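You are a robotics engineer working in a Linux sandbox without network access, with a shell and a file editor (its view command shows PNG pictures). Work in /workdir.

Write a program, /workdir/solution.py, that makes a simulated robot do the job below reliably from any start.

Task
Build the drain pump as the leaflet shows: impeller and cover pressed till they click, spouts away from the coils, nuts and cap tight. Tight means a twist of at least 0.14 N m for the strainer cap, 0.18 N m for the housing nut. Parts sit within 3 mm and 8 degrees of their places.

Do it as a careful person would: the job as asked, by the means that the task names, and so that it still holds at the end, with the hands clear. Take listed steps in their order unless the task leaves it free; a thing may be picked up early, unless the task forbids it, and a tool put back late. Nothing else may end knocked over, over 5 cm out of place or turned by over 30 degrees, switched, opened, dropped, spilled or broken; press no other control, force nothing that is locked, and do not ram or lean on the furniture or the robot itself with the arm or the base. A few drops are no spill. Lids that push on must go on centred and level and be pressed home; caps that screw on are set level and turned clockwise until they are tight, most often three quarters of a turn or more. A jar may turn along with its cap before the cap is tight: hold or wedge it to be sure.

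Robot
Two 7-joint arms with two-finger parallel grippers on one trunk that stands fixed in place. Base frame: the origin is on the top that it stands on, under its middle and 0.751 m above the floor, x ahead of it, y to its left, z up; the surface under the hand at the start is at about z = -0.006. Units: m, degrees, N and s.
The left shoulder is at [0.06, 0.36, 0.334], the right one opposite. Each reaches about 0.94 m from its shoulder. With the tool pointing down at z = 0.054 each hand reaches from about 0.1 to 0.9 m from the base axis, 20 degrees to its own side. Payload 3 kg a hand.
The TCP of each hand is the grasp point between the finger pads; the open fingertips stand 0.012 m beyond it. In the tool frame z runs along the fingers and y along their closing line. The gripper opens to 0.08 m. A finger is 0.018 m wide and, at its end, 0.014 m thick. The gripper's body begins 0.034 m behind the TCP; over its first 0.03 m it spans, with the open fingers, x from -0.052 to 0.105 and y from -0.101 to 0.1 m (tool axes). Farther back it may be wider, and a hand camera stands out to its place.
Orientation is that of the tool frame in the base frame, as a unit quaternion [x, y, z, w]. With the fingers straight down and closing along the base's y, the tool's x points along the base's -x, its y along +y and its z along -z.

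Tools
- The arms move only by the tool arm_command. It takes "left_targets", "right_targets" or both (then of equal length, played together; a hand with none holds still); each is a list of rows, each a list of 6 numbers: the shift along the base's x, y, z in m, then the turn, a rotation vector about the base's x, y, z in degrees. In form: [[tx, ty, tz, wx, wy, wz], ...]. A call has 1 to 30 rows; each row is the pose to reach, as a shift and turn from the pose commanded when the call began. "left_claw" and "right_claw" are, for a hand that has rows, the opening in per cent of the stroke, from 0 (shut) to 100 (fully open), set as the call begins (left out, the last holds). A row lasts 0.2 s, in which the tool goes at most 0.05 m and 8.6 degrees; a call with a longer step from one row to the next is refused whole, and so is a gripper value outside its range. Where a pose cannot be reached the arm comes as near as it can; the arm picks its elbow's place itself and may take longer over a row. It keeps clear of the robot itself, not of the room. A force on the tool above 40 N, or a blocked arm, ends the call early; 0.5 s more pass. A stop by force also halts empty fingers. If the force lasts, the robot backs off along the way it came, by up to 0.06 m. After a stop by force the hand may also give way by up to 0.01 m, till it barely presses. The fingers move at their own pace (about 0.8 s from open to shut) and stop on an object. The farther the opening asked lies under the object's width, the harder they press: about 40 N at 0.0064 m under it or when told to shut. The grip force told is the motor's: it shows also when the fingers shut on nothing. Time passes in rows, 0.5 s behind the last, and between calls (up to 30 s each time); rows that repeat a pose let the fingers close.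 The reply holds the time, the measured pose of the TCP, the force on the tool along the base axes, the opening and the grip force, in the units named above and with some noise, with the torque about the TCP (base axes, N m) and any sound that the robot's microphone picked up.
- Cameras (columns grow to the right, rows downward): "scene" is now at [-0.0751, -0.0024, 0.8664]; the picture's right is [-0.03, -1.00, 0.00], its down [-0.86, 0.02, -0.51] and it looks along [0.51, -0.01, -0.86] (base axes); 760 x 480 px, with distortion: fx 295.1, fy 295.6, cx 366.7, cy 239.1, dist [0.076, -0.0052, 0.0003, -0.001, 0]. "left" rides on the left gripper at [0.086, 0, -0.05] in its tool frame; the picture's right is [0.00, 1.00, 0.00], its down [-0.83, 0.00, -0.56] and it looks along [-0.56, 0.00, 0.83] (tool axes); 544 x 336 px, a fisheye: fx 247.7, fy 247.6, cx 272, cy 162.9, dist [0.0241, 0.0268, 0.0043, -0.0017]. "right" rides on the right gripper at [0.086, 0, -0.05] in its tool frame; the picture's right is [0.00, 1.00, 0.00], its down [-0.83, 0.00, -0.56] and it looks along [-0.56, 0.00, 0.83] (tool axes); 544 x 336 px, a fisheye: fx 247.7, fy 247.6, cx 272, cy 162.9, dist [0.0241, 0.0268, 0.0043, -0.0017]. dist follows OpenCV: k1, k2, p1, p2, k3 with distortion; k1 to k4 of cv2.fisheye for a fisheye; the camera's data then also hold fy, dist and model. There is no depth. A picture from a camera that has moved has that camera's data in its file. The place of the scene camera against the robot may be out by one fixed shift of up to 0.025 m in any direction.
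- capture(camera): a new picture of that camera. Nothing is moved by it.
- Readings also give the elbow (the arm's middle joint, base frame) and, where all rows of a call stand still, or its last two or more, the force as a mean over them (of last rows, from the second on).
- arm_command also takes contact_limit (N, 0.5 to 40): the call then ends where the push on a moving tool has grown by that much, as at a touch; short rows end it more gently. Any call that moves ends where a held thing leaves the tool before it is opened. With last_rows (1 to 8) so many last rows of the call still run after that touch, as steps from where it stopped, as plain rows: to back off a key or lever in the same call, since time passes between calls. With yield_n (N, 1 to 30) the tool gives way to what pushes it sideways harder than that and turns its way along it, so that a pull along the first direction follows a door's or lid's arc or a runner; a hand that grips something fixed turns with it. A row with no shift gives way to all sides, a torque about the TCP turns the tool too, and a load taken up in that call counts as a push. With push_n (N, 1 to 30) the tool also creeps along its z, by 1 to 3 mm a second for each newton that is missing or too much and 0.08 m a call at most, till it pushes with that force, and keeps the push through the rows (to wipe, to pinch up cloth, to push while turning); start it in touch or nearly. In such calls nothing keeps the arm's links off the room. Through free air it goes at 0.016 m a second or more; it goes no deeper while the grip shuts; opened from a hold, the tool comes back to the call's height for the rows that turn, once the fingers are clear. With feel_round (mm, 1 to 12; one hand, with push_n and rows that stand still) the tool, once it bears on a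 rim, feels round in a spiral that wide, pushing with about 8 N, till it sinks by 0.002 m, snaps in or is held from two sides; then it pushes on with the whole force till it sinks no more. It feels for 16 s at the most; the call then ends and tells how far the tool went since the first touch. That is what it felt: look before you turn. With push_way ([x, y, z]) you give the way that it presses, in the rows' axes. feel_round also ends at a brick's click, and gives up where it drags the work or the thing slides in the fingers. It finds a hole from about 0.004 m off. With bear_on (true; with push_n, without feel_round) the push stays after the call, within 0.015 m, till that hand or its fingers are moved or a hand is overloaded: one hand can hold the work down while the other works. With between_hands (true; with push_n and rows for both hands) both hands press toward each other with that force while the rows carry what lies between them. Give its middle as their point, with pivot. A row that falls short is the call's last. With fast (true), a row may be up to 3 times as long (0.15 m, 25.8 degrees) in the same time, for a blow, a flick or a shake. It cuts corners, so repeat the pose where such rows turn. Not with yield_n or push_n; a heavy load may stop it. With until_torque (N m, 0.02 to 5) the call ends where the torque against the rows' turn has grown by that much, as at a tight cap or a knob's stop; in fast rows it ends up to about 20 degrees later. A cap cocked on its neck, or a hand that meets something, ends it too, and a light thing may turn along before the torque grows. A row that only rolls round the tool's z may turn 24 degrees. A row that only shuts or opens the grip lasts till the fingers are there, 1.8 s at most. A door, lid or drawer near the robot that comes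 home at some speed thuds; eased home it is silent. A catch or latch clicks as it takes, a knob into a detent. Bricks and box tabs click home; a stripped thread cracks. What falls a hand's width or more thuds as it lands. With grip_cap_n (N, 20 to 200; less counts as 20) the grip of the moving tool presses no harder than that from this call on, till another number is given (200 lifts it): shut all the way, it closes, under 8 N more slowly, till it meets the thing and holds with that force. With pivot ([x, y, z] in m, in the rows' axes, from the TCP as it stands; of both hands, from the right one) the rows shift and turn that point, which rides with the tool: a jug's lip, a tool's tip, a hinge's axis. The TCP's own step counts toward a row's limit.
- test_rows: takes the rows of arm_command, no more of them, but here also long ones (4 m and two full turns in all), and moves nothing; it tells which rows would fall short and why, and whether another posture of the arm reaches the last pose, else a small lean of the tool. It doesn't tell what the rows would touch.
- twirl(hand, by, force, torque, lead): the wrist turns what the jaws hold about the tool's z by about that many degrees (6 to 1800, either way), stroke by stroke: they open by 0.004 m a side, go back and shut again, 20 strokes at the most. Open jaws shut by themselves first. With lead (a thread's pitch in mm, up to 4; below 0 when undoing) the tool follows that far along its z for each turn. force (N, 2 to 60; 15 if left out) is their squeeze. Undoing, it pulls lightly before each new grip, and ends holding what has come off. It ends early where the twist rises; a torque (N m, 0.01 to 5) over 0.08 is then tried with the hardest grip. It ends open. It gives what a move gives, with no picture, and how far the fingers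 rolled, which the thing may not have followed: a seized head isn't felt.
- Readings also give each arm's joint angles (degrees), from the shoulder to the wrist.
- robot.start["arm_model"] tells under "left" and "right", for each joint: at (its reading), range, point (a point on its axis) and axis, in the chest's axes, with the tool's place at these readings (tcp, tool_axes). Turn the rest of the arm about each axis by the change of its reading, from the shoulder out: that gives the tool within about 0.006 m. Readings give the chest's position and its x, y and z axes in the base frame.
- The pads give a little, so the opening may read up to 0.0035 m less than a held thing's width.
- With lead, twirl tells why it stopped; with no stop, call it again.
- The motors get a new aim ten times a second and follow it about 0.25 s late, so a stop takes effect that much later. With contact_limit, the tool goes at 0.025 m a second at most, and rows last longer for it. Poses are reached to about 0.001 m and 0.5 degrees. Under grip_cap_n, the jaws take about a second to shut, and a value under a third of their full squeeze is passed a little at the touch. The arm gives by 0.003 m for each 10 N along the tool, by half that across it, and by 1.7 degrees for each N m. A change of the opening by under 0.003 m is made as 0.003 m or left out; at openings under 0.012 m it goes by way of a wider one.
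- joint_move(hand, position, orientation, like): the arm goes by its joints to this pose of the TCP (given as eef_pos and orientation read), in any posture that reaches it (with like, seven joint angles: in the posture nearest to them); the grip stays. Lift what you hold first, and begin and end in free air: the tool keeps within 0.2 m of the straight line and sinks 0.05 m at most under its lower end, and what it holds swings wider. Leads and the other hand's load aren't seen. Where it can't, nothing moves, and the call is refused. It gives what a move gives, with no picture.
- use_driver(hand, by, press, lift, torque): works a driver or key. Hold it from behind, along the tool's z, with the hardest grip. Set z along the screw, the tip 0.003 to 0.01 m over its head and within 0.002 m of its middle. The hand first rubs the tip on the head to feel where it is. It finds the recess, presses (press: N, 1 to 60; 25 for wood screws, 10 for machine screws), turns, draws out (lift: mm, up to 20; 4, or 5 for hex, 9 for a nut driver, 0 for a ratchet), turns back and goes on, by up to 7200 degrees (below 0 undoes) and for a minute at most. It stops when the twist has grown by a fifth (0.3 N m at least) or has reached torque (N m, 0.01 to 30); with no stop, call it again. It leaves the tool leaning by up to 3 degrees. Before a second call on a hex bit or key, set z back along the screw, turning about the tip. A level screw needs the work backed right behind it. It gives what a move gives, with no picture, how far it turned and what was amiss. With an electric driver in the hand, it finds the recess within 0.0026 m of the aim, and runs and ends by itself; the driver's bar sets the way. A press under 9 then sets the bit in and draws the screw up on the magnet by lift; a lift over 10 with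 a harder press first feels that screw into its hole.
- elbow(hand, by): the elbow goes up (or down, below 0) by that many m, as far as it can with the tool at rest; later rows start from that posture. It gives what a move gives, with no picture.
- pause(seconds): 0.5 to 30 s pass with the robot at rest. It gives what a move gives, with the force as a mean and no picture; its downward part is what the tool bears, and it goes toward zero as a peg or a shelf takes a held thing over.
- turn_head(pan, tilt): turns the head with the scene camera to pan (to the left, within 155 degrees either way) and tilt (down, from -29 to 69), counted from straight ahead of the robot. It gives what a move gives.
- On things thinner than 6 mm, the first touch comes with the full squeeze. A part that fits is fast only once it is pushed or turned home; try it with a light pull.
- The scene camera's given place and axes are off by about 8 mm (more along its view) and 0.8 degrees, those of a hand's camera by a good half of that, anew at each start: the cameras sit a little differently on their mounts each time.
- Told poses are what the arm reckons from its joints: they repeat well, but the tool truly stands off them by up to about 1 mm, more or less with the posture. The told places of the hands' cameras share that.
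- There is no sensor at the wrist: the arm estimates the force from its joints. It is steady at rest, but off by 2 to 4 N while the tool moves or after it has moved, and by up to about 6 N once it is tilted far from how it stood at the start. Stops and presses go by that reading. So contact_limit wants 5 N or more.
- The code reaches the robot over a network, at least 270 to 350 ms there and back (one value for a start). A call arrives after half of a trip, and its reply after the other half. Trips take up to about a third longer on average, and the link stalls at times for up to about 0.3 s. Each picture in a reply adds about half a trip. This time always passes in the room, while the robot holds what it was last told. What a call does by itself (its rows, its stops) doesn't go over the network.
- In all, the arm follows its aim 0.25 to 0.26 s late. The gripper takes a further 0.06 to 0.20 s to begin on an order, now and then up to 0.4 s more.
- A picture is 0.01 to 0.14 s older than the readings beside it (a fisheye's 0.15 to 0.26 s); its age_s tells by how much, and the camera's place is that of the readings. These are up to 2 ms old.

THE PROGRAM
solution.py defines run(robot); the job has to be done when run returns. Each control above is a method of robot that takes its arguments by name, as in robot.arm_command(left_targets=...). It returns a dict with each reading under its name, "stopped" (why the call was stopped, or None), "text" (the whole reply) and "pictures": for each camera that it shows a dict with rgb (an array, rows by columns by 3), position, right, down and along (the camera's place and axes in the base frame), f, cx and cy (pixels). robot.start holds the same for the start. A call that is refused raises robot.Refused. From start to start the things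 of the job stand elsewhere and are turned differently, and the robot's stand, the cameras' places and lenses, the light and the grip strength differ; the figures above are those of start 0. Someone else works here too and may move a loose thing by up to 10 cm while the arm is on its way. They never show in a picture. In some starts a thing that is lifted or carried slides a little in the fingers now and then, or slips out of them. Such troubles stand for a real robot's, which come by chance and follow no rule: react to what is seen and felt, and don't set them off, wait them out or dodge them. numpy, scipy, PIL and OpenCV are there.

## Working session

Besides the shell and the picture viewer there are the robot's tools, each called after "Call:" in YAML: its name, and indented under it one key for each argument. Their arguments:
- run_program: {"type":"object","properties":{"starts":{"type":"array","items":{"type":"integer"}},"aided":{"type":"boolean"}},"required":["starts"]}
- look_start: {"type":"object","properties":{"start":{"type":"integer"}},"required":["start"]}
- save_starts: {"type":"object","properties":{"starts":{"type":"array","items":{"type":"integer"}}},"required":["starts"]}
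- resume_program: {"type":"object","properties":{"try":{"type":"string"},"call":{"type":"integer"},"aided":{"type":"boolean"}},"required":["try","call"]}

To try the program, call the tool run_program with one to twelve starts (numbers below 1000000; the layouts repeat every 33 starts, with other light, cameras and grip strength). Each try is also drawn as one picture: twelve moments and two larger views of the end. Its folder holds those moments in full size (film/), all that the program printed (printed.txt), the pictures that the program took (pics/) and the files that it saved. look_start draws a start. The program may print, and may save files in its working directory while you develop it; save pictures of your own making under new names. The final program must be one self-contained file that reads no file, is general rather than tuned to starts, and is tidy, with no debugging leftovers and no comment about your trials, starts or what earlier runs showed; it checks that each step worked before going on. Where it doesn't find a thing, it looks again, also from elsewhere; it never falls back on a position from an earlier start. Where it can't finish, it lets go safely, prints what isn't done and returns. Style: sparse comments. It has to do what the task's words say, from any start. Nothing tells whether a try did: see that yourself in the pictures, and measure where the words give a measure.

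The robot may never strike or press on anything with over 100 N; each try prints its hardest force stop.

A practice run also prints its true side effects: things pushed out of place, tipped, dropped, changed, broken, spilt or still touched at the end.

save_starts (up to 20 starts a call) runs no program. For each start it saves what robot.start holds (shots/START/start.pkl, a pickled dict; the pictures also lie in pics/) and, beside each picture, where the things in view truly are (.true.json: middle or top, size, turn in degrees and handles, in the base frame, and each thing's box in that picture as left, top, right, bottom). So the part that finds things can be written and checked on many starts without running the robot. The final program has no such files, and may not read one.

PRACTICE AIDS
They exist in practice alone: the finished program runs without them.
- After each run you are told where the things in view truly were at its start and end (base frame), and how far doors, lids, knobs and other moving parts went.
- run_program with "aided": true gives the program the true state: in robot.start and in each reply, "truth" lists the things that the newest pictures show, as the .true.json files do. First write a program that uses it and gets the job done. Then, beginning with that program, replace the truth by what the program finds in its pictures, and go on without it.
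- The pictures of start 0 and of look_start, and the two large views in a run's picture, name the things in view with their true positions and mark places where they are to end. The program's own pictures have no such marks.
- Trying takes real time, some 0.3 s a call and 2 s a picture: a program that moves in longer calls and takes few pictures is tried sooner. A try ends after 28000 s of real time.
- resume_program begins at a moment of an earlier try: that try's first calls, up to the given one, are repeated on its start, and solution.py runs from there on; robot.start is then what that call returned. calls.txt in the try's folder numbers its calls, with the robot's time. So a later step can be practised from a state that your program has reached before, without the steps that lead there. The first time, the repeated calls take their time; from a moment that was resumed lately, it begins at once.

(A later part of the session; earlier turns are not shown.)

```bash
cd /workdir; cat src/f_search.py src/g_arm.py
```

```text
# ---------------------------------------------------------------- finding things

TONES = np.array([[1 / 3, 1, 0.5], [1 / 3, 0, -1], [1 / 3, -1, 0.5]], np.float32)
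FLAT_ON_TABLE = (5, 5, 0.01, 0.01, 0.01, 3)
TONE_SPREAD = np.array([0.35, 0.2, 0.1], np.float32)


class Mosaic:
    """The table from above, pieced together from views, as brightness, warmth and redness against the bare top."""

    STEP = 2.5 * MM

    def __init__(self, views, height, others=()):
        rows, columns = np.mgrid[-0.06:0.7:self.STEP, -0.78:0.78:self.STEP]
        self.points = np.stack([rows, columns, np.full_like(rows, height)], axis=-1)
        total, weights = np.zeros_like(self.points), np.full_like(rows, 1e-9)
        for view in views:
            pixels = view.pixels(self.points)
            weight = unit(view.pose[:3, 3] - self.points)[..., 2] ** 12 * sample(view.openness(others), pixels)
            total, weights = total + weight[..., None] * np.log(sample(view.image, pixels) + 4), weights + weight
        self.seen = weights > 1e-3
        nearest = ndimage.distance_transform_edt(~self.seen, return_distances=False, return_indices=True)
        tone = (total / weights[..., None] @ TONES)[tuple(nearest)].astype(np.float32)
        bare = [ndimage.percentile_filter(tone[4::8, 4::8, k], share, 15) for k, share in enumerate((65, 20, 50))]
        self.tone = tone - cv2.resize(cv2.blur(np.dstack(bare), (3, 3)), tone.shape[1::-1])
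        self.grain = oriented(self.tone / TONE_SPREAD, 0.2) * self.seen[..., None]
        patches = ndimage.label(self.seen & (self.mean(norm(self.grain), 6 * MM) < 0.1))[0]
        even = np.argwhere(((patches > 0) & (np.bincount(patches.ravel())[patches] * self.STEP ** 2 > 0.02)).T)
        outline = [cv2.convexHull(even.astype(np.int32))] if len(even) else []
        self.top = cv2.fillPoly(np.zeros(rows.shape, np.uint8), outline, 1) > 0
        for corners in outlines(others, flat=True):
            cv2.polylines(self.grain, [cv2.convexHull(self.cells(corners)[:, ::-1].copy())], True, (0, 0), 4)

    def cells(self, points):
        return np.round((points - self.points[0, 0])[..., :2] / self.STEP).astype(np.int32)

    def grid(self, radius):
        reach = int(radius / self.STEP)
        return np.moveaxis(np.mgrid[-reach:reach + 1, -reach:reach + 1], 0, -1) * self.STEP

    def mean(self, image, radius):
        disc = norm(self.grid(radius)) <= radius
        return cv2.filter2D(image.astype(np.float32), -1, disc / disc.sum())

    def peaks(self, score, apart, count):
        score, found = np.where(self.seen, score, 0), []
        while len(found) < count and score.max() > 0:
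            found.append(np.unravel_index(score.argmax(), score.shape))
            score[norm(self.points - self.points[found[-1]]) < apart] = 0
        return found

    def spots(self, tone, radius, count):
        """The likeliest places of a thing of some tone and size: it has sharp edges all round, unlike a shadow."""
        outline = self.mean(norm(self.grain), radius + 4 * MM) - norm(self.mean(self.grain, radius + 4 * MM))
        likeness = np.exp(-0.5 * norm((self.tone - tone) / TONE_SPREAD) ** 2)
        score = self.mean(likeness, radius) - 0.7 * self.mean(likeness, radius + 16 * MM)
        score *= np.maximum(outline - 0.03, 0) * self.top * self.mean(self.seen, 0.06)
        return [self.points[at] for at in self.peaks(score, radius + 0.012, count)]

    def oblongs(self, image, half, rim, yaws, count):
        """Poses of the rectangles that stand out most from a rim round them."""
        grid, scores = self.grid(norm(half) + rim), []
        for yaw in yaws:
            out = np.abs(grid @ turn(Z, yaw)[:2, :2]) - half
            inside, around = (out < 0).all(-1), (out < rim).all(-1) & (out >= 0).any(-1)
            scores.append(cv2.filter2D(image.astype(np.float32), -1, inside / inside.sum() - around / around.sum()))
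        scores = np.dstack(scores)
        return [placed(turn(Z, yaws[scores[at].argmax()]), self.points[at])
                for at in self.peaks(scores.max(-1), max(1.5 * min(half), 0.03), count)]


def best_views(views, point, count):
    """The views that have a point nearest and clear of the fingers."""
    clear = [view for view in views
             if view.camera.covers(pixel := view.pixels(point)) and 15 < pixel[1] < FINGER_ROW]
    return sorted(clear, key=lambda view: norm(view.pose[:3, 3] - point))[:count]


def best(trials):
    return max(trials, key=lambda trial: trial[0])


def sweep(views, shape, pose, moves, others):
    """How much of the pictures' edges a shape explains at the best of some shifts of a pose, and that pose."""
    middle, score = apply(pose, shape.middle), np.zeros(len(moves))
    for view in views:
        sight = Sight(view, shape, pose, others, most=300)
        if len(sight.rows):
            at, across = sight.project(pose)
            grain = sample(view.grain, (view.pixels(middle + moves) - view.pixels(middle))[:, None] + at)
            score += grain.reshape(len(moves), -1) @ (doubled(across) * sight.trust[:, None]).ravel()
            score -= 0.25 * sight.trust.sum()
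    return score.max(), shift(*moves[score.argmax()]) @ pose


def shifts(radius, heights=(0, BOARD_HEIGHT / 2, BOARD_HEIGHT)):
    span = np.arange(-radius, radius + MM, 2 * MM)
    return np.array(list(itertools.product(span, span, heights)))


def nudged(shape, pose, step):
    """A pose shifted by mm and turned by degrees about the shape's middle."""
    about = shift(*shape.middle)
    return stepped(pose @ about, step * POSE_UNITS) @ inverse(about)


def refine(views, shape, pose, doubt, others=(), search=0):
    """The support for a shape at the pose that fits best near a given one, and that pose."""
    if not views:
        return 0, pose
    step, sights = adjust(lambda x: [(view, shape, nudged(shape, pose, x), others) for view in views], doubt, search)
    return support(sights), nudged(shape, pose, step)


def climb(views, shape, pose, others):
    """Tips, turns and shifts a shape for as long as it then explains more edges."""
    moves = shifts(4 * MM + 0.08 * shape.reach, (-3 * MM, 0, 3 * MM))
    found = sweep(views, shape, pose, moves, others)
    for size in (12, 9, 5, 3):
        turns = [turn(Z, a + 10 * size)[:3, 0] for a in range(0, 360, 60)] + [Z / 2, -Z / 2]
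        poses = [nudged(shape, found[1], np.r_[0, 0, 0, size * axis]) for axis in turns]
        found = best([found] + [sweep(views, shape, pose, moves, others) for pose in poses])
    return found[1]


def identify(views, shape, attitudes, spot, moves, others):
    """Like refine, for a shape that rests within some shifts of a spot, close to one of some attitudes."""
    trials, fits = [], []
    for attitude in attitudes:
        foot = np.r_[apply(attitude, shape.middle)[:2], apply(attitude, shape.points)[:, 2].min()]
        trials.append(sweep(views, shape, shift(*(spot - foot)) @ attitude, moves, others))
    rough = best(trials)[1]
    for start in (rough, climb(views, shape, rough, others)):
        merit, pose = refine(views, shape, start, (3, 3, 2, 5, 5, 5), others)
        sunk = spot[2] - apply(pose, shape.points)[:, 2].min()
        fits.append((merit - 20 * max(sunk - 8 * MM, 0), pose))
    return best(fits)


# ---------------------------------------------------------------- moving an arm

class Trouble(Exception):
    """A step did not go as planned and may be tried anew."""


def capsule(link, start, end, radius):
    count = int(norm(np.subtract(end, start)) / 35) + 2
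    return [(link, *p * MM, radius * MM) for p in np.linspace(start, end, count)]


BALLS = np.array(
    capsule(1, (0, 0, -65), (0, 0, 65), 62) + capsule(2, (0, 0, -240), (0, 0, -70), 62)
    + capsule(3, (0, 0, -55), (0, 0, 55), 58) + capsule(4, (0, 0, -320), (0, 0, -210), 58)
    + capsule(4, (0, 60, -180), (0, 85, 0), 42) + capsule(5, (0, 0, -60), (0, 0, 10), 52)
    + capsule(5, (30, 0, 0), (50, 0, 0), 50) + capsule(6, (0, 0, -42), (0, 0, 80), 45))
BALL_LINKS = BALLS[:, 0].astype(int)
HAND_SKIN = HAND.skin(16 * MM)
HAND_HULL = HAND_SKIN[np.unique((HAND_SKIN @ (np.mgrid[-2:3, -2:3, -2:3].reshape(3, -1))).argmax(0))]
FAR = 0.04
NO_WAY = np.inf, None
TRAVEL_ROOM = 18 * MM
SIDE_ON = 0.42
FULL_OPENING = 0.08
RAISED = np.array([0, -15, 0, 130, 0, 60, 0.0])
PARKED = np.array([-125, -22, 33, 142, 11, 69, 0.0])
SURVEY = [(0.27, 90, 25), (0.27, 50, 25), (0.28, 10, 25), (0.52, 20, 5), (0.52, -15, 5), (0.52, -45, 5),
          (0.28, -25, 25), (0.28, -62, 25)]
JOINT_SWEEP = np.array([0.5, 0.5, 0.5, 0.4, 0.25, 0.25, 0.14])


def joint_line(a, b):
    return np.linspace(a, b, int(np.abs(b - a) @ JOINT_SWEEP) + 3)


@functools.lru_cache(maxsize=None)
def finger_skin(gap_mm):
    return fingers(gap_mm).skin(9 * MM)


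def shape_gap(shape, pose, points, radii, hull):
    """For each set of balls, given with the corners of a box round it, its least distance to a shape, or FAR."""
    least, centre = np.full(len(points), FAR), apply(pose, shape.middle)
    near = np.flatnonzero(norm(np.clip(centre, *hull) - centre) < shape.reach + radii.max() + FAR)
    if not len(near):
        return least
    local = apply(inverse(pose), points[near])
    rows, columns = np.nonzero(norm(np.clip(local, shape.low, shape.high) - local) < radii + FAR)
    if len(rows):
        np.minimum.at(least, near[rows], shape.distance(local[rows, columns]) - radii[columns])
    return least


class Arm:
    """One arm: its readings, its room among the known things, and its moves."""

    def __init__(self, cell, side):
        self.cell, self.side = cell, side
        start = cell.robot.start
        self.chain = Chain(start, side)
        picture = start["pictures"][side]
        self.camera = Camera(picture, inverse(self.pose) @ camera_pose(picture))
        self.aim, self.load, self.random = self.pose, None, np.random.default_rng(0)

    def reading(self, name):
        return np.array(self.cell.readings[f"{self.side}_{name}"], float)

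    @property
    def pose(self):
        pose = shift(*self.reading("eef_pos"))
        pose[:3, :3] = Rotation.from_quat(self.reading("orientation")).as_matrix()
        return pose

    @property
    def posture(self):
        return self.reading("joint angles")

    @property
    def gap(self):
        return float(self.reading("finger_gap"))

    @property
    def other(self):
        return next(arm for arm in self.cell.arms if arm is not self)

    @property
    def parked(self):
        return np.abs(self.posture - PARKED).max() < 8

    def balls(self, frames):
        links, centres = frames[:, BALL_LINKS], BALLS[:, 1:4] * (1, self.chain.signs[0], 1)
        return np.einsum("nbij,bj->nbi", links[..., :3, :3], centres) + links[..., :3, 3]

    def hand_room(self, poses, gap, load=None, ignore=()):
        """Room round the hand, and a load in it, at each tool pose."""
        poses = np.reshape(poses, (-1, 4, 4))
        points = np.r_[HAND_SKIN, finger_skin(round(gap / MM))]
        if load:
            points = np.r_[points, apply(load.pose, load.part.shape.points)]
        radii = np.where(np.arange(len(points)) < len(HAND_SKIN), 3 * MM, 0)
        return self.cell.room(points @ poses[:, :3, :3].transpose(0, 2, 1) + poses[:, None, :3, 3], radii, ignore)

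    def link_room(self, postures, other=PARKED):
        """Room between the arm and the things, the other arm and itself, beyond what each needs."""
        frames = self.chain.frames(postures)
        balls, radii = self.balls(frames), BALLS[:, 4]
        hand = HAND_HULL @ frames[:, 7, :3, :3].transpose(0, 2, 1) + frames[:, 7, None, :3, 3]
        whole, whole_radii = np.concatenate([balls, hand], axis=1), np.r_[radii, np.zeros(hand.shape[1])]
        outer = np.r_[BALL_LINKS >= 4, np.ones(hand.shape[1], bool)]
        wrist, upper = np.r_[BALL_LINKS >= 5, np.ones(hand.shape[1], bool)], BALL_LINKS <= 2
        hull, other = (whole.min(1), whole.max(1)), self.other.chain.frames(other)
        others = np.r_[self.other.balls(other)[0], apply(other[0, 7], [[0, 0, -0.06]])]
        rooms = [self.cell.room(balls, radii + 0.012, self.cell.body),
                 shape_gap(MAST, np.eye(4), whole, whole_radii + 0.02, hull),
                 (cdist(whole.reshape(-1, 3), others).reshape(len(whole), -1, len(others))
                  - whole_radii[:, None] - np.r_[radii, 0.12]).min((1, 2)) - 0.03,
                 (norm(whole[:, wrist, None] - balls[:, None, upper])
                  - whole_radii[wrist, None] - radii[upper]).min((1, 2)) - 0.015]
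        for foot in (shift(*arm.chain.shoulder[:2]) for arm in self.cell.arms):
            rooms.append(shape_gap(ARM_FOOT_GUARD, foot, whole[:, outer], whole_radii[outer] + 0.015, hull))
        return np.min(rooms, axis=0) - self.cell.caution

    def strain(self, postures):
        """How awkward postures are: near a joint's end, twisted, or with the wrist or elbow stretched out."""
        q = np.atleast_2d(postures)
        return ((4 / self.chain.slack(q)).sum(1) + (q[:, 2] / 60) ** 2 + 0.6 * (q[:, 4] / 90) ** 2
                + 9 * (q[:, 3] > 158) * (np.abs(q[:, 4]) > 45)
                + (np.maximum(20 - q[:, 5], 0) / 12) ** 2 + (np.maximum(55 - q[:, 3], 0) / 15) ** 2)

    def reach(self, pose):
        """The least strained free posture for a tool pose, or None."""
        postures = self.chain.postures(pose)
        strains = self.strain(postures)
        order = [i for i in np.argsort(strains) if strains[i] < 8]
        for batch in (order[:1], order[1:40:4]):
            if batch:
                free = np.flatnonzero(self.link_room(postures[batch]) > 0)
                if len(free):
                    return postures[batch[free[0]]]
        return None

    def access(self, pose, away, gap, ignore=()):
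        """The cost of a straight move to a tool pose from some way off, and the posture to begin it in."""
        if apply(pose, HAND_HULL)[:, 2].min() < self.cell.table + 3 * MM:
            return NO_WAY
        path = [shift(*step) @ pose for step in np.linspace(0, away, 4)]
        room, reserve = self.hand_room(path, gap, ignore=ignore).min(), 0 if self.load else 1.5 * MM
        posture = self.reach(pose) if room > reserve - 0.7 * MM else None
        track = [] if posture is None else self.chain.follow(posture, path)
        if len(track) < len(path) or self.link_room(track).min() < reserve:
            return NO_WAY
        return self.strain(track).max() + max(1.5 - room / (4 * MM), 0) + abs(posture[6]) / 400, track[-1]

    def span(self, posture, poses):
        """How many of a row of tool poses the arm can pass through freely."""
        track = self.chain.follow(posture, poses)
        free = (self.link_room(track) > 0) & (self.chain.slack(track)[:, 6] > 8) if len(track) else []
        return int(np.argmin(np.r_[free, False]))

    def advance(self, a, b, need):
        """How far, as a share, the joints can move evenly from one posture toward another."""
        line = joint_line(a, b)
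        for first in range(1, len(line), 12):
            part = line[first:first + 12]
            blocked = self.hand_room(self.chain.frames(part)[:, 7], self.gap, self.load) < need[0]
            blocked |= self.link_room(part, self.other.posture) < need[1]
            if blocked.any():
                return max(first + blocked.argmax() - 3, 0) / (len(line) - 1)
        return 1

    def route(self, goal):
        """Postures between which the joints can move evenly without touching anything."""
        ends = np.array([self.posture, goal])
        room = self.hand_room(self.chain.frames(ends)[:, 7], self.gap, self.load).min()
        need = (min(TRAVEL_ROOM, 0.7 * room - MM, room - MM),
                min(self.link_room(ends, self.other.posture).min(), 0) - 3 * MM)
        if self.advance(*ends, need) == 1:
            return [goal]
        for height in (0.11, 0.16, 0.21, 0.27):
            path = [ends[0], *(self.lifted(posture, height) for posture in ends), goal]
            if all(self.advance(path[k], path[k + 1], need) == 1 for k in (1, 0, 2)):
                return self.straightened(path, need)
        return self.straightened(self.detour(ends, need), need)

    def lifted(self, posture, height):
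        tool = self.chain.tool(posture)
        track = self.chain.follow(posture, [shift(z=z) @ tool for z in np.linspace(0, max(height - tool[2, 3], 0), 5)])
        return track[-1] if len(track) else posture

    def detour(self, ends, need):
        """A free path between two postures, by RRT-Connect."""
        trees = [ends[:1]], [ends[1:]]
        for k in range(200):
            share = np.clip(self.random.uniform(-0.3, 1.3), 0, 1)
            via = self.random.normal(RAISED, np.array([1, 1, 0.7, 1, 1, 1.5, 2]) * min(2 + k / 3, 20))
            via[[0, 6]] += (ends[0] + (ends[1] - ends[0]) * share)[[0, 6]]
            via, halves = np.clip(via, self.chain.low + 4, self.chain.high - 4), []
            for tree in trees[::1 - 2 * (k % 2)]:
                branch = min(tree, key=lambda path: np.abs(path[-1] - via) @ JOINT_SWEEP)
                gone = self.advance(branch[-1], via, need)
                if not gone:
                    break
                via = branch[-1] + (via - branch[-1]) * gone
                tree.append(np.vstack([branch, via]))
                halves.append(gone)
            if halves[1:] == [1]:
                return np.vstack([trees[0][-1], trees[1][-1][-2::-1]])
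        raise Trouble("no free way for the arm")

    def straightened(self, path, need):
        if len(path) == 1:
            return []
        skip = next(k for k in range(len(path) - 1, 0, -1) if k == 1 or self.advance(path[0], path[k], need) == 1)
        return [path[skip]] + self.straightened(path[skip:], need)

    def travel(self, goal):
        if goal is not PARKED and not self.other.parked:
            self.other.travel(PARKED)
        for posture in self.route(goal):
            legs = int(np.abs(posture - self.posture)[:4].max() / 75) + 1
            for leg in np.linspace(self.posture, posture, legs + 1)[1:]:
                self.swing_to(leg)

    def swing_to(self, posture):
        """Moves by the joints, or, close to the robot's own body, along the same tool path in rows."""
        line, pose = joint_line(self.posture, posture), self.chain.tool(posture)
        if np.abs(posture - line[0]).max() < 0.3:
            return
        try:
            if self.link_room(line, self.other.posture).min() < 20 * MM:
                raise Trouble("too close for a joint move")
            reply = self.cell.call("joint_move", hand=self.side, position=pose[:3, 3].tolist(), like=posture.tolist(),
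                                   orientation=Rotation.from_matrix(pose[:3, :3]).as_quat().tolist())
            self.aim = self.pose if reply["stopped"] else pose
        except Trouble:
            reply = self.trace(self.chain.frames(np.linspace(line[0], posture, 4 * len(line)))[:, 7])
        if reply["stopped"] or norm(difference(self.pose, pose)[:3]) > 5 * MM:
            raise Trouble(f"the arm did not arrive: {reply['stopped']}")

    def trace(self, path):
        poses = [path[0]]
        for pose in path[1:-1]:
            step = difference(poses[-1], pose)
            if norm(step[:3]) > 0.03 or norm(step[3:]) > 5.5:
                poses.append(pose)
        poses.append(path[-1])
        for first in range(0, len(poses), 20):
            steps = [difference(self.aim, pose).tolist() for pose in poses[first:first + 20]]
            if "fall short" in self.cell.call("test_rows", **{f"{self.side}_targets": steps})["text"]:
                self.balk()
            reply = self.rows(steps)
            if reply["stopped"]:
                break
        return reply

    def rows(self, steps, gap=None, **options):
        if gap is not None:
            options[f"{self.side}_claw"] = float(np.clip(100 * gap / FULL_OPENING, 0, 100))
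        options[f"{self.side}_targets"] = np.round(steps, 6).tolist()
        reply = self.cell.call("arm_command", **options)
        self.aim = stepped(self.aim, np.array(steps[-1]))
        short = "out of reach" in reply["text"] and norm(difference(self.aim, self.pose) / POSE_UNITS) > 2
        if short or reply["stopped"] or "push_n" in options:
            self.aim = self.pose
        if short:
            self.balk()
        return reply

    def balk(self):
        self.cell.caution = min(self.cell.caution + 4 * MM, 16 * MM)
        raise Trouble("the arm cannot go that way")

    def glide(self, goal, stride=0.02, rest=0, **options):
        """Moves the tool straight to a pose, a stride to a row."""
        step = difference(self.aim, goal)
        count = int(np.clip(np.ceil(max(norm(step[:3]) / stride, norm(step[3:]) / 7)), 1, 30 - rest))
        return self.rows([step * min(1, (k + 1) / count) for k in range(count + rest)], **options)

    def grip(self, gap, **options):
        return self.rows(np.zeros((1, 6)), gap, **options)

    def holds(self):
        return self.gap > self.load.width - 5 * MM

    def back_off(self):
        """Rises till the hand and its load are clear of the things round them."""
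        for _ in range(5):
            if self.hand_room(self.pose, self.gap, self.load)[0] < TRAVEL_ROOM:
                self.glide(shift(z=0.015) @ self.pose, 0.005, contact_limit=10)

    def facing(self, target, distance, yaw, lean):
        """The tool pose from which the camera has a point well clear of the fingers."""
        pose = hand_pose(yaw, lean)
        return placed(pose, target - apply(pose @ self.camera.mount, distance * unit((0, -0.15, 1))))

    def go(self, pose):
        posture = self.reach(pose)
        if posture is None:
            raise Trouble("the place is out of reach")
        self.travel(posture)

    def survey(self, offset):
        """Pictures of this arm's side of the table."""
        views = []
        for radius, bearing, lean in SURVEY:
            yaw = (bearing + offset) * np.sign(self.chain.shoulder[1])
            target = self.chain.shoulder * (1, 1, 0) + radius * turn(Z, yaw)[:3, 0]
            with contextlib.suppress(Trouble):
                self.go(self.facing(target, 0.38 / np.cos(np.radians(25 - lean)), yaw, lean))
                views.append(self.look())
        return views

    def stations(self, target, distance, side):
        """Free postures from which the camera sees a point."""
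        bearing = heading(target - self.chain.shoulder)
        poses = np.array([self.facing(target, distance, bearing + yaw, lean)
                          for yaw in range(0, 360, 24) for lean in (-12, 5, 25, 45, 60)])
        rooms, eyes = self.hand_room(poses, self.gap, self.load), (poses @ self.camera.mount)[:, :3, 3]
        postures = [self.reach(pose) for pose, room, eye in zip(poses, rooms, eyes) if room > 0.02
                    and (side is None or unit(eye - target) @ side > SIDE_ON) and self.cell.in_view(target, eye)]
        return np.array([q for q in postures if q is not None and self.strain(q)[0] < 4]).reshape(-1, 7)

    def look_round(self, target, distance, count, turning=0.0, side=None):
        """Pictures of a point from directions well apart; with turning, also with the hand turned well apart."""
        postures, views = self.stations(target, distance, side), []
        if not len(postures):
            return views
        tools = self.chain.frames(postures)[:, 7]
        marks = np.c_[unit((tools @ self.camera.mount)[:, :3, 3] - target),
                      turning * tools[:, :3, 2], turning / 2 * tools[:, :3, 0]]
        apart = np.full(len(postures), 0.65 + turning)
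        for _ in range(min(count, len(postures))):
            effort = 0.08 * self.strain(postures) + np.abs(postures - self.posture) @ JOINT_SWEEP / 300
            best = np.argmax(apart - effort)
            with contextlib.suppress(Trouble):
                self.travel(postures[best])
                views.append(self.look())
            apart = np.minimum(apart, norm(marks - marks[best]))
            apart[best] = -np.inf
        return views

    def look(self):
        picture = self.cell.call("capture", camera=self.side)["pictures"][self.side]
        return View(self.camera, picture, self.gap, self.load)
```

```bash
cd /workdir; cat src/h_cell.py src/i_scout.py
```

```text
# ---------------------------------------------------------------- the work cell

@dataclasses.dataclass(eq=False)
class Thing:
    shape: Shape
    pose: np.ndarray = None


@dataclasses.dataclass(eq=False)
class Part:
    """A part of the pump, with its measures in mm."""

    name: str
    shape: Shape
    tone: tuple
    radius: float
    grips: list           # yaw of the hand, width between the pads, offset from the axis
    tips: tuple           # how far up the part the fingertips end, coming from above and from below
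    entry: float          # height of its foot on the motor: where it first meets the pump,
    release: float        # where the fingers let go of it,
    home: float           # and where it ends
    places: tuple = ((0, 0),)
    slack: float = 1.9    # how high its rim may seem to stand when it is home
    period: int = 0       # the turn after which it looks the same; 0 if it is round
    keyed: bool = False
    by_eye: bool = False  # whether the camera tells its pose in the fingers better than the grasp does
    topples: bool = True
    rights: float = 20    # the tilt from which it falls back on its foot
    push_gap: float = 0   # opening of the fingers that press on its top
    clicks: bool = False
    twist: float = 0
    pitch: float = 0
    pose: np.ndarray = None
    place: tuple = (0, 0)

    def attitudes(self):
        """Groups of the ways in which the part may rest, the commonest first."""
        spins = range(0, self.period or 1, 10)
        yield [turn(Z, spin) for spin in spins]
        if self.topples:
            yield from ([turn(Z, a) @ turn(Y, 90) @ turn(Z, spin) for a in range(0, 360, 12)] for spin in spins[::9])
            yield [turn(Z, spin) @ turn(Y, 180) for spin in spins]

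    def grasps(self, pose):
        """Ways to take the part at a pose: cost, tool pose on the part, and width."""
        lying, found = abs(pose[2, 2]) < 0.6, []
        for (yaw, width, offset), lean in itertools.product(self.grips, range(-174, 181, 6)):
            hand = hand_pose(yaw, lean)
            _, sideways, down = pose[2, :3] @ hand[:3, :3]
            if down > -0.55 or abs(sideways) > 0.45:
                continue
            depth = PAD_TIP * abs(hand[2, 2]) + PAD_HALF * abs(hand[2, 0])
            hand = shift(z=(self.tips[0] + depth if abs(lean) <= 90 else self.tips[1] - depth) * MM) @ hand
            across = turn(Z, yaw)[:3, 0]
            for lift in (0, 3.5, 7) if lying else (0, 2):
                away = (across * np.sign(pose[2, :3] @ across) if lying else Z) * lift * MM
                cost = (min(abs(lean), 180 - abs(lean)) / 28) ** 2 + 3 * sideways ** 2 + lift / (7 if lying else 1)
                found.append((cost, shift(*away) @ hand @ shift(y=offset * MM), width * MM))
        return sorted(found, key=lambda grasp: grasp[0])

    @property
    def seat(self):
        return shift(*np.r_[self.place, self.home] * MM)

    def seats(self, place, height):
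        yaws = range(0, 360, self.period if self.keyed else 15)
        return [shift(*np.r_[place, height] * MM) @ turn(Z, yaw) for yaw in yaws]


def all_round(width, offsets=(0,)):
    return [(yaw, width, offset) for yaw in range(0, 360, 15) for offset in offsets]


def pump_parts():
    """The parts in the leaflet's order."""
    nuts = [Part(f"{which} housing nut", NUT, (-0.95, 0.15, 0), 12.5, all_round(25), (13, 17), 80, 72, 66,
                 places=((-STUD, 0), (STUD, 0)), rights=14, twist=0.18, pitch=1) for which in ("first", "second")]
    return [
        Part("rotor", ROTOR, (-1, 0, 0.02), 14, all_round(12), (40, 54), 63, 25, 20, rights=4),
        Part("bearing", BEARING, (-0.5, 0.68, -0.12), 16, all_round(32), (4.5, 7.5), 86, 61.5, 60,
             topples=False, push_gap=18),
        Part("impeller", IMPELLER, (0.15, 0.02, 0), 20, all_round(35)[::4], (4, 9), 86, 76.5, 74,
             period=60, clicks=True),
        Part("seal", SEAL, (-0.6, 0.7, 0.24), 26, all_round(6, (-22.7, 22.7)), (4.5, 4.5), 93, 90, 60,
             topples=False, slack=3.2),
        Part("housing", HOUSING, (-0.6, 0, 0), 40, [g for g in all_round(48) if abs(g[0] % 180 - 90) < 20], (62, 30),
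             80, 60.5, 60, period=360, keyed=True, by_eye=True, push_gap=34),
        *nuts,
        Part("strainer", STRAINER, (-0.95, -0.58, 0.06), 18, all_round(12), (37, 50), 138, 104, 101, slack=4),
        Part("strainer cap", CAP, (-0.85, 0.02, 0.02), 28, all_round(56.5), (12, 17), 148, 132, 125.5,
             twist=0.14, pitch=3),
        Part("terminal cover", COVER, (0.08, 0.75, -0.24), 13, [(0, 18, 0), (90, 26, 0), (180, 18, 0), (270, 26, 0)],
             (5, 13), 54, 46, 44, places=((0, TERMINAL),), period=180, keyed=True, clicks=True)]


class Cell:
    """The robot and what it knows of the things round it."""

    def __init__(self, robot):
        self.robot, self.readings, self.snaps = robot, dict(robot.start), 0
        self.arms = [Arm(self, side) for side in ("left", "right")]
        self.table, self.headroom, self.caution = -0.008, 0.1, 0.0
        self.pump, self.leaflet, self.boards = Thing(MOTOR), Thing(UNSEEN, np.eye(4)), []
        self.loose, self.fitted = pump_parts(), []
        self.body = [Thing(MAST, np.eye(4))] + [Thing(shape, shift(*arm.chain.shoulder[:2]))
                                                for arm in self.arms for shape in (ARM_FOOT, FOOT_PLATE)]

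    def call(self, control, **arguments):
        try:
            reply = getattr(self.robot, control)(**arguments)
        except self.robot.Refused as refusal:
            raise Trouble(f"{control} was refused: {refusal}") from None
        self.readings.update(reply)
        self.snaps += any("heard" in line and ("snap" in line or "click" in line)
                          for line in reply["text"].splitlines())
        return reply

    def things(self, ignore=()):
        return [(thing.shape, thing.pose) for thing in (*self.body, self.leaflet, self.pump, *self.boards, *self.loose)
                if thing.pose is not None and thing not in ignore]

    def room(self, points, radii, ignore=()):
        """For each set of balls, its least distance to the table and the things on it."""
        hull = points.min(1), points.max(1)
        gaps = [shape_gap(shape, pose, points, radii, hull) for shape, pose in self.things(ignore)]
        return np.min(gaps + [(points[..., 2] - radii).min(1) - self.table - self.headroom], axis=0)

    def in_view(self, target, eye):
        """Whether nothing but what is at a point itself stands between it and the eye."""
        line = np.linspace(target, eye, 24)
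        for shape, pose in self.things():
            points = apply(inverse(pose), line)
            boxed = ((points > shape.low) & (points < shape.high)).all(1)
            boxed &= norm(line - target) > 0.05 * boxed[0]
            if boxed.any() and shape.distance(points[boxed]).min() < 0:
                return False
        return True


# ---------------------------------------------------------------- keeping track of things

COPPER = (-0.7, 0.8, 0.06)
SURE, LIKELY, SEEN = 0.6, 0.45, 0.36


class Scout:
    """Finds the things on the table and measures where they are."""

    def __init__(self, cell):
        self.cell, self.mosaic = cell, None

    def explore(self):
        cell = self.cell
        for arm in cell.arms:
            arm.glide(shift(z=max(0.35 - arm.pose[2, 3], 0)) @ arm.pose)
        for arm in sorted(cell.arms, key=lambda arm: arm.posture[0]):
            arm.travel(PARKED)
        for offset in (0, 15, -12):
            views = self.survey(offset)
            self.find_leaflet(views)
            if self.find_pump(views) and all(self.calibrate(arm, views) for arm in self.by_readiness()):
                cell.table = cell.pump.pose[2, 3]
                self.take_stock(views)
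                cell.headroom = 0
                return
        raise Trouble("the motor was not found")

    def by_readiness(self):
        return sorted(self.cell.arms, key=lambda arm: arm.parked)

    def survey(self, offset):
        return [view for arm in self.by_readiness() for view in arm.survey(offset)]

    def find_leaflet(self, views):
        mosaic = Mosaic(views, self.cell.table + 6 * MM)
        rise = np.clip(np.gradient(mosaic.tone[..., 0], axis=0), -0.05, 0.05) * (mosaic.points[..., 0] > 0.3)
        for pose in mosaic.oblongs(rise, np.array([0.004, 0.21]), 0.03, np.arange(-25, 26), 1):
            self.cell.leaflet = Thing(LEAFLET, pose)

    def find_pump(self, views):
        cell, pump = self.cell, self.cell.pump
        others, attitudes = cell.things([pump]), [turn(Z, a) for a in range(0, 360, 6)]
        for spot in Mosaic(views, cell.table + 0.04, others).spots(COPPER, 0.04, 6):
            merit, pose = identify(best_views(views, spot, 1), pump.shape, attitudes, np.r_[spot[:2], cell.table],
                                   shifts(0.04), others)
            if merit > LIKELY:
                pump.pose = placed(turn(Z, heading(pose[:3, 0])), pose[:3, 3])
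                return True
        return False

    def calibrate(self, arm, views):
        """Measures, on the motor, where a camera truly sits on its hand."""
        pump, camera = self.cell.pump, arm.camera
        middle, others = apply(pump.pose, MOTOR.middle), self.cell.things([pump])
        views = best_views([view for view in views if view.camera is camera], middle, 4)
        views += arm.look_round(middle, 0.21, 6, turning=1)
        for search in (20, 5):
            mount, pose = camera.mount, pump.pose

            def scenery(x):
                camera.mount, pump.pose = stepped(mount, x[:6] * POSE_UNITS), stepped(pose, x[6:] * POSE_UNITS)
                return [(view, MOTOR, pump.pose, others) for view in views]

            sights = adjust(scenery, (6, 6, 6, 0.5, 0.5, 0.5, 5, 5, 5, 0.01, 0.01, 3), search)[1]
        if support(sights) < LIKELY:
            camera.mount = camera.told
        return support(sights) >= LIKELY

    def take_stock(self, views):
        """Finds the boards and all loose parts anew."""
        cell = self.cell
        cell.boards = []
        for part in cell.loose:
            part.pose = None
        self.mosaic = Mosaic(views, cell.table + BOARD_HEIGHT, cell.things())
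        wood = np.clip(self.mosaic.tone[..., 1], 0, 0.3) * self.mosaic.top
        for pose in self.mosaic.oblongs(wood, HOUSING_BOARD.high[:2], 0.02, np.arange(-90, 90, 3), 2):
            pose[2, 3], near = cell.table, best_views(views, pose[:3, 3], 4)
            merit, pose, shape = best((*refine(near, shape, pose @ turn(Z, a), FLAT_ON_TABLE, cell.things()), shape)
                                      for shape, a in ((HOUSING_BOARD, 0), (ROTOR_BOARD, 0), (ROTOR_BOARD, 180)))
            cell.boards.append(Thing(shape, pose))
        for part in sorted(cell.loose, key=lambda part: -part.radius / 40 - 3 * abs(part.tone[1])):
            part.pose = next(self.candidates(part, views), None)

    def candidates(self, part, views):
        """Poses at which the views seem to show a part: the clear ones first."""
        cell, doubtful = self.cell, []
        others = cell.things([part])
        mosaic = Mosaic(views, cell.table + 4 * MM + min(part.shape.middle[2], 0.016), others)
        for spot in mosaic.spots(part.tone, part.radius * MM, 12):
            moves = shifts(0.008 + part.shape.reach / 4)
            found = self.recognise(part, best_views(views, spot, 3), np.r_[spot[:2], cell.table], moves, SURE)
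            if found[0] > SURE:
                yield found[1]
            elif found[0] > SEEN:
                doubtful.append(found)
        yield from (pose for _, pose in sorted(doubtful, key=lambda found: -found[0])[:3])

    def recognise(self, part, views, spot, moves, enough):
        found = 0, None
        for attitudes in part.attitudes():
            if views and found[0] < enough:
                merit, pose = identify(views, part.shape, attitudes, spot, moves, self.cell.things([part]))
                found = best([found, (merit - 0.02 * (tilt(pose) > 45), pose)])
        return found

    def look_at(self, point, distance, count, side=None):
        """Views of a point, if need be from a given side, by the arm that is best placed for it."""
        def awkwardness(arm):
            return abs(norm((point - arm.chain.shoulder)[:2]) - 0.4) + 0.3 * arm.parked

        views = []
        for arm in sorted(self.cell.arms, key=awkwardness):
            if len(views) < min(count, 2):
                views += arm.look_round(point, distance, count, side=side)
        return views

    def inspect(self, part, pose):
        """Looks closely at where a part should be; if it is there, measures its pose."""
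        part.pose, middle = pose, apply(pose, part.shape.middle)
        foot = max(apply(pose, part.shape.points)[:, 2].min() - BOARD_HEIGHT, self.cell.table)
        views = self.look_at(middle, 0.15 + 0.6 * part.shape.reach, 3)
        merit, pose = self.recognise(part, views, np.r_[middle[:2], foot], shifts(0.012), 0.7)
        part.pose = None
        if merit > LIKELY:
            part.pose = pose
            part.pose = self.settled(part, self.hollow_down(pose, views) if part.shape is COVER else pose)
        return part.pose is not None

    def hollow_down(self, pose, views):
        """The cover's pose, rolled so that its foot is the one long face that is open."""
        about = shift(*COVER.middle)
        rolls = sorted((pose @ about @ turn(X, a) @ inverse(about) for a in range(0, 360, 90)), key=tilt)
        inner = np.mgrid[-5:6:2, -2:3:2, :1].reshape(3, -1).T * MM
        frame = np.mgrid[-11:12:22, -4:5:2, :1].reshape(3, -1).T * MM
        for roll in rolls[:0:-1]:
            def frontal(view):
                return unit(roll[:3, 3] - view.pose[:3, 3]) @ roll[:3, 2]

            if max(map(frontal, views)) < SIDE_ON:
                views = views + self.look_at(roll[:3, 3], 0.17, 1, side=-roll[:3, 2])
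            view = max(views, key=frontal)
            seen = refine([view], COVER, roll, (1, 1, 1, 0.01, 0.01, 0.01), search=3)[1]
            within, around = (sample(view.image, view.pixels(apply(seen, points))).mean() for points in (inner, frame))
            if frontal(view) > 0.3 and within < 0.8 * around:
                return roll
        return rolls[0]

    def settled(self, part, pose):
        """A measured pose, levelled if the part stands on even ground, and freed of a round part's spin."""
        middle, axis = apply(pose, part.shape.middle), pose[:3, 2]
        if not part.topples and axis[2] < 0:
            axis = -axis
        if angle(axis, Z) < (2 if self.level_under(part.shape, pose) is None else 7):
            axis = Z
        if part.period:
            pose = swing(pose[:3, 2], axis) @ pose
        else:
            pose = turn(Z, heading(axis)) @ turn(Y, angle(axis, Z))
        return placed(pose, middle) @ shift(*-part.shape.middle)

    def level_under(self, shape, pose, margin=0.0):
        """The height of the ground under a shape, or None if an edge runs under it."""
        points = apply(pose, shape.points)
        for flat, place in self.cell.things():
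            if is_flat(flat.corners[0]):
                local = apply(inverse(place), points)
                outside = np.maximum(local - flat.high, flat.low - local)[:, :2].max(1)
                if outside.min() < margin:
                    return apply(place, flat.corners[0])[:, 2].max() if outside.max() < -margin else None
        return self.cell.table

    def locate(self, part):
        """Measures a part where it was last seen, or else looks round there, or else all over the table."""
        last = part.pose
        if last is not None:
            if self.inspect(part, last):
                return
            views = self.look_at(np.r_[last[:2, 3], self.cell.table], 0.33, 3)
            if any(self.inspect(part, pose) for pose in self.candidates(part, views)):
                return
        for offset in (8, -8):
            views = self.survey(offset)
            self.track_pump(best_views(views, self.cell.pump.pose[:3, 3], 3))
            self.take_stock(views)
            rivals = {other: other.pose for other in self.cell.loose if other.radius < 20 and other is not part}
            for other in rivals:
                other.pose = None
            poses = [part.pose] * (part.pose is not None) + list(self.candidates(part, views))
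            for other, pose in rivals.items():
                other.pose = pose
            if any(self.inspect(part, pose) for pose in poses):
                return
        raise Trouble("it was not found")

    def follow_pump(self, views):
        pump = self.cell.pump
        merit, pose = refine(views, pump.shape, pump.pose, FLAT_ON_TABLE, self.cell.things([pump]), 8)
        if merit > SEEN:
            pump.pose = pose
        return merit > SEEN

    def track_pump(self, views):
        """Measures the pump in some views, and searches for it if it is not where it was."""
        cell, pump = self.cell, self.cell.pump
        for _ in range(3):
            if self.follow_pump(views):
                return
            if self.find_pump(self.look_at(pump.pose[:3, 3], 0.38, 3)) or self.find_pump(self.survey(0)):
                pump.pose[2, 3] = cell.table
            views = self.look_at(apply(pump.pose, pump.shape.middle), 0.24, 2)
        raise Trouble("the pump was not found")
```

```bash
cd /workdir; cat src/j_plan.py
```

```text
# ---------------------------------------------------------------- planning

APPROACH, HOVER = 0.045, 0.032
OPEN_BY, RELEASE_BY = 14 * MM, 9 * MM
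EASY, AWKWARD = 7.5, 14
CHANGE_ARMS = 1.2


@dataclasses.dataclass
class Goal:
    """A pose at which a part is let go, and the height from which it is lowered."""

    pose: np.ndarray
    rise: float = APPROACH
    leeway: float = 0

    def eased(self, shape, grasp):
        """The goal, tipped within its leeway so that a hand with this grasp leans less."""
        down = (self.pose @ grasp)[:3, 2]
        tip = turn(unit(np.cross(down, -Z)), np.clip(angle(down, -Z) - 26, 0, self.leeway))
        pose = placed(tip @ self.pose, self.pose[:3, 3])
        sunk = (shape.points @ self.pose[2, :3]).min() - (shape.points @ pose[2, :3]).min()
        return Goal(shift(z=sunk) @ pose, self.rise)


@dataclasses.dataclass
class Pick:
    cost: float
    arm: Arm = None
    grasp: np.ndarray = None
    width: float = 0.0
    posture: np.ndarray = None


@dataclasses.dataclass
class Load:
    part: Part
    pose: np.ndarray
    width: float
    seen: np.ndarray
    origin: np.ndarray


def cheapest(options):
    return min(options, key=lambda option: option[0], default=(np.inf, None, None))


class Planner:
    """Chooses arms and grasps for one part, with all other things where they are now."""

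    def __init__(self, scout, part):
        self.scout, self.cell, self.part, self.known = scout, scout.cell, part, {}

    def access(self, arm, pose, away, gap, ignore):
        key = arm.side, gap, len(ignore), (np.r_[pose.ravel(), away].round(4) + 0).tobytes()
            self.known[key] = arm.access(pose, away, gap, ignore)

    def seats(self):
        part, taken = self.part, [other.place for other in self.cell.fitted if other.shape is self.part.shape]
        return [Goal(self.cell.pump.pose @ seat, (part.entry - part.release) * MM + HOVER)
                for place in part.places if place not in taken for seat in part.seats(place, part.release)]

    def standing(self, spot):
        return [Goal(shift(*spot) @ turn(Z, yaw), leeway=self.part.rights)
                for yaw in range(0, 360, 30 if self.part.keyed else 15)]

    def lying(self, spot):
        poses = [turn(Z, yaw) @ turn(Y, 90) @ turn(Z, spin)
                 for yaw in range(0, 360, 45) for spin in ((90, 270) if self.part.keyed else (0,))]
        return [Goal(placed(pose, spot - Z * (self.part.shape.points @ pose[2, :3]).min())) for pose in poses]

    def delivery(self, arm, grasp, width, goals, start):
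        """The cost, first posture and goal of the best way to lower the part with a grasp, from a posture."""
        options = []
        for goal in goals:
            goal = goal.eased(self.part.shape, grasp) if goal.leeway else goal
            tool = goal.pose @ grasp
            if tool[2, 2] < -0.25:
                cost, posture = self.access(arm, tool, goal.rise * Z, width + RELEASE_BY, [self.part])
                if posture is not None:
                    options.append((cost + np.abs(posture - start)[1:] @ JOINT_SWEEP[1:] / 200, posture, goal))
        return cheapest(options)

    def transfer(self, pose, goals, limit=np.inf, any_way=False):
        """The best pick of the part at a pose by which one arm can take it to one of the goals."""
        pick, grasps = Pick(limit), self.part.grasps(pose)
        ignore = [] if pose is self.part.pose else [self.part]
        arms = [arm for arm in self.scout.by_readiness()
                if any(norm((goal.pose[:3, 3] - arm.chain.shoulder)[:2]) < 0.9 for goal in goals)]
        for (cost, grasp, width), arm in itertools.product(grasps, arms):
            if cost + 1.7 > pick.cost or pick.arm and any_way:
                break
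            tool = pose @ grasp
            for way in (Z, unit(Z - tool[:3, 2])):
                reaching, posture = self.access(arm, tool, APPROACH * way, width + OPEN_BY, ignore)
                if posture is not None or tool[2, 2] < -0.9:
                    break
            cost += reaching + 0.4 * arm.parked
            if cost + 0.7 < pick.cost:
                cost += self.delivery(arm, grasp, width, goals, posture)[0]
                if cost < pick.cost:
                    pick = Pick(cost, arm, grasp, width, posture)
        return pick

    def clearings(self, count):
        """Even, free spots on the table, those with most room and in easy reach of both arms first."""
        cell, mosaic, shape = self.cell, self.scout.mosaic, self.part.shape
        points = mosaic.points[::6, ::6][(mosaic.seen & (mosaic.mean(mosaic.top, 0.09) > 0.99))[::6, ::6]]
        points = points[norm(points - cell.pump.pose[:3, 3]) < 0.45]
        radius = max(norm(shape.points[:, :2]).max(), shape.high[2] / 2)
        upright = np.concatenate(outlines(cell.things([self.part]), flat=False))
        room = cdist(points[:, :2], upright[upright[:, 2] < 0.2, :2]).min(1) - radius
        stretch = np.max([np.abs(norm((points - arm.chain.shoulder)[:, :2]) - 0.48) for arm in cell.arms], axis=0)
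        merit = np.minimum(room, 0.07) - 0.4 * np.maximum(stretch, 0.1)
        disc, spots = Shape(Drum(radius / MM, 0, 1)), []
        for k in np.argsort(-merit):
            if len(spots) < count and room[k] > 0.015 and all(norm(spot - points[k]) > 0.06 for spot in spots):
                level = self.scout.level_under(disc, shift(*points[k]), 5 * MM)
                spots += [] if level is None else [np.r_[points[k, :2], level]]
        return spots

    def next_move(self):
        """A pick and its goals: none if one grasp takes it to the pump, else poses from which it is taken better."""
        part, seats = self.part, self.seats()
        direct = self.transfer(part.pose, seats, AWKWARD + 6)
        if direct.cost < EASY:
            return direct, None
        spots = self.clearings(5)
        stages = [(self.standing(spot), seats, min(direct.cost - 2, EASY)) for spot in spots]
        if not direct.arm and tilt(part.pose) > 45:
            stages += [(self.lying(spot), self.standing(spot), AWKWARD) for spot in spots]
        for goals, onward, limit in stages:
            if part.keyed or onward is not seats:
                goals = [goal for goal in goals if self.transfer(goal.pose, onward, limit, any_way=True).arm]
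            elif not self.transfer(goals[0].pose, onward, limit, any_way=True).arm:
                continue
            pick = self.transfer(part.pose, goals, direct.cost)
            if pick.arm:
                return pick, goals
        if direct.arm:
            return direct, None
        raise Trouble("no arm can take it")

    def push(self, point, gap, along=None):
        """The arm, first posture and tool pose that bring the fingertips down on a point.

        With along, the fingers stand on both sides of the point on about that line.
        """
        found = np.inf, None, None, None
        yaws = range(0, 360, 15) if along is None else (90, 270, 70, 110, 250, 290)
        zero = heading(self.cell.pump.pose[:3, 0] if along is None else along)
        for lean, arm in itertools.product((0, 12, -12, 20, -20, 28, -28, 40), self.cell.arms):
            cost = (lean / 20) ** 2 + CHANGE_ARMS * arm.parked
            for yaw in yaws if cost + 1 < found[0] else ():
                pose = shift(*point) @ hand_pose(zero + yaw, lean)
                pose = pose @ shift(np.sign(lean) * PAD_HALF * MM, 0, -PAD_TIP * MM)
                effort, posture = arm.access(shift(z=2 * MM) @ pose, APPROACH * Z, gap, [self.part])
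                askew = 0 if along is None else abs(yaw % 180 - 90) / 40
                found = cheapest([found, (cost + effort + askew, arm, posture, pose)])
        if found[1] is None:
            raise Trouble("no arm can get at it")
        return found[1:]

    def stroke(self, point, gap):
        """The arm, first posture and angle of the best clockwise stroke about an upright axis through a point."""
        found = np.inf, None, None, None
        for lean in (0, 7, -10, 18):
            poses = [shift(*point) @ hand_pose(yaw, lean) for yaw in range(480, 0, -5)]
            free = self.cell.arms[0].hand_room(poses, gap, ignore=[self.part]) > 4 * MM
            counts = {k: min(np.r_[free[k:], False].argmin(), 25) for k in np.flatnonzero(free[:72])}
            for k, arm in itertools.product(sorted(counts, key=counts.get, reverse=True), self.scout.by_readiness()):
                cost = abs(lean) / 5 + CHANGE_ARMS * arm.parked
                if counts[k] > 3 and cost + 1.5 + 50 / (counts[k] - 1) < found[0]:
                    effort, posture = arm.access(poses[k], 0.03 * Z, gap, [self.part])
                    steps = 0 if posture is None else arm.span(posture, poses[k:k + counts[k]]) - 1
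                    if steps > 2:
                        found = cheapest([found, (cost + effort + 50 / steps, arm, posture, 5 * steps)])
        if found[1] is None:
            raise Trouble("no arm can turn it")
        return found[1:]
```

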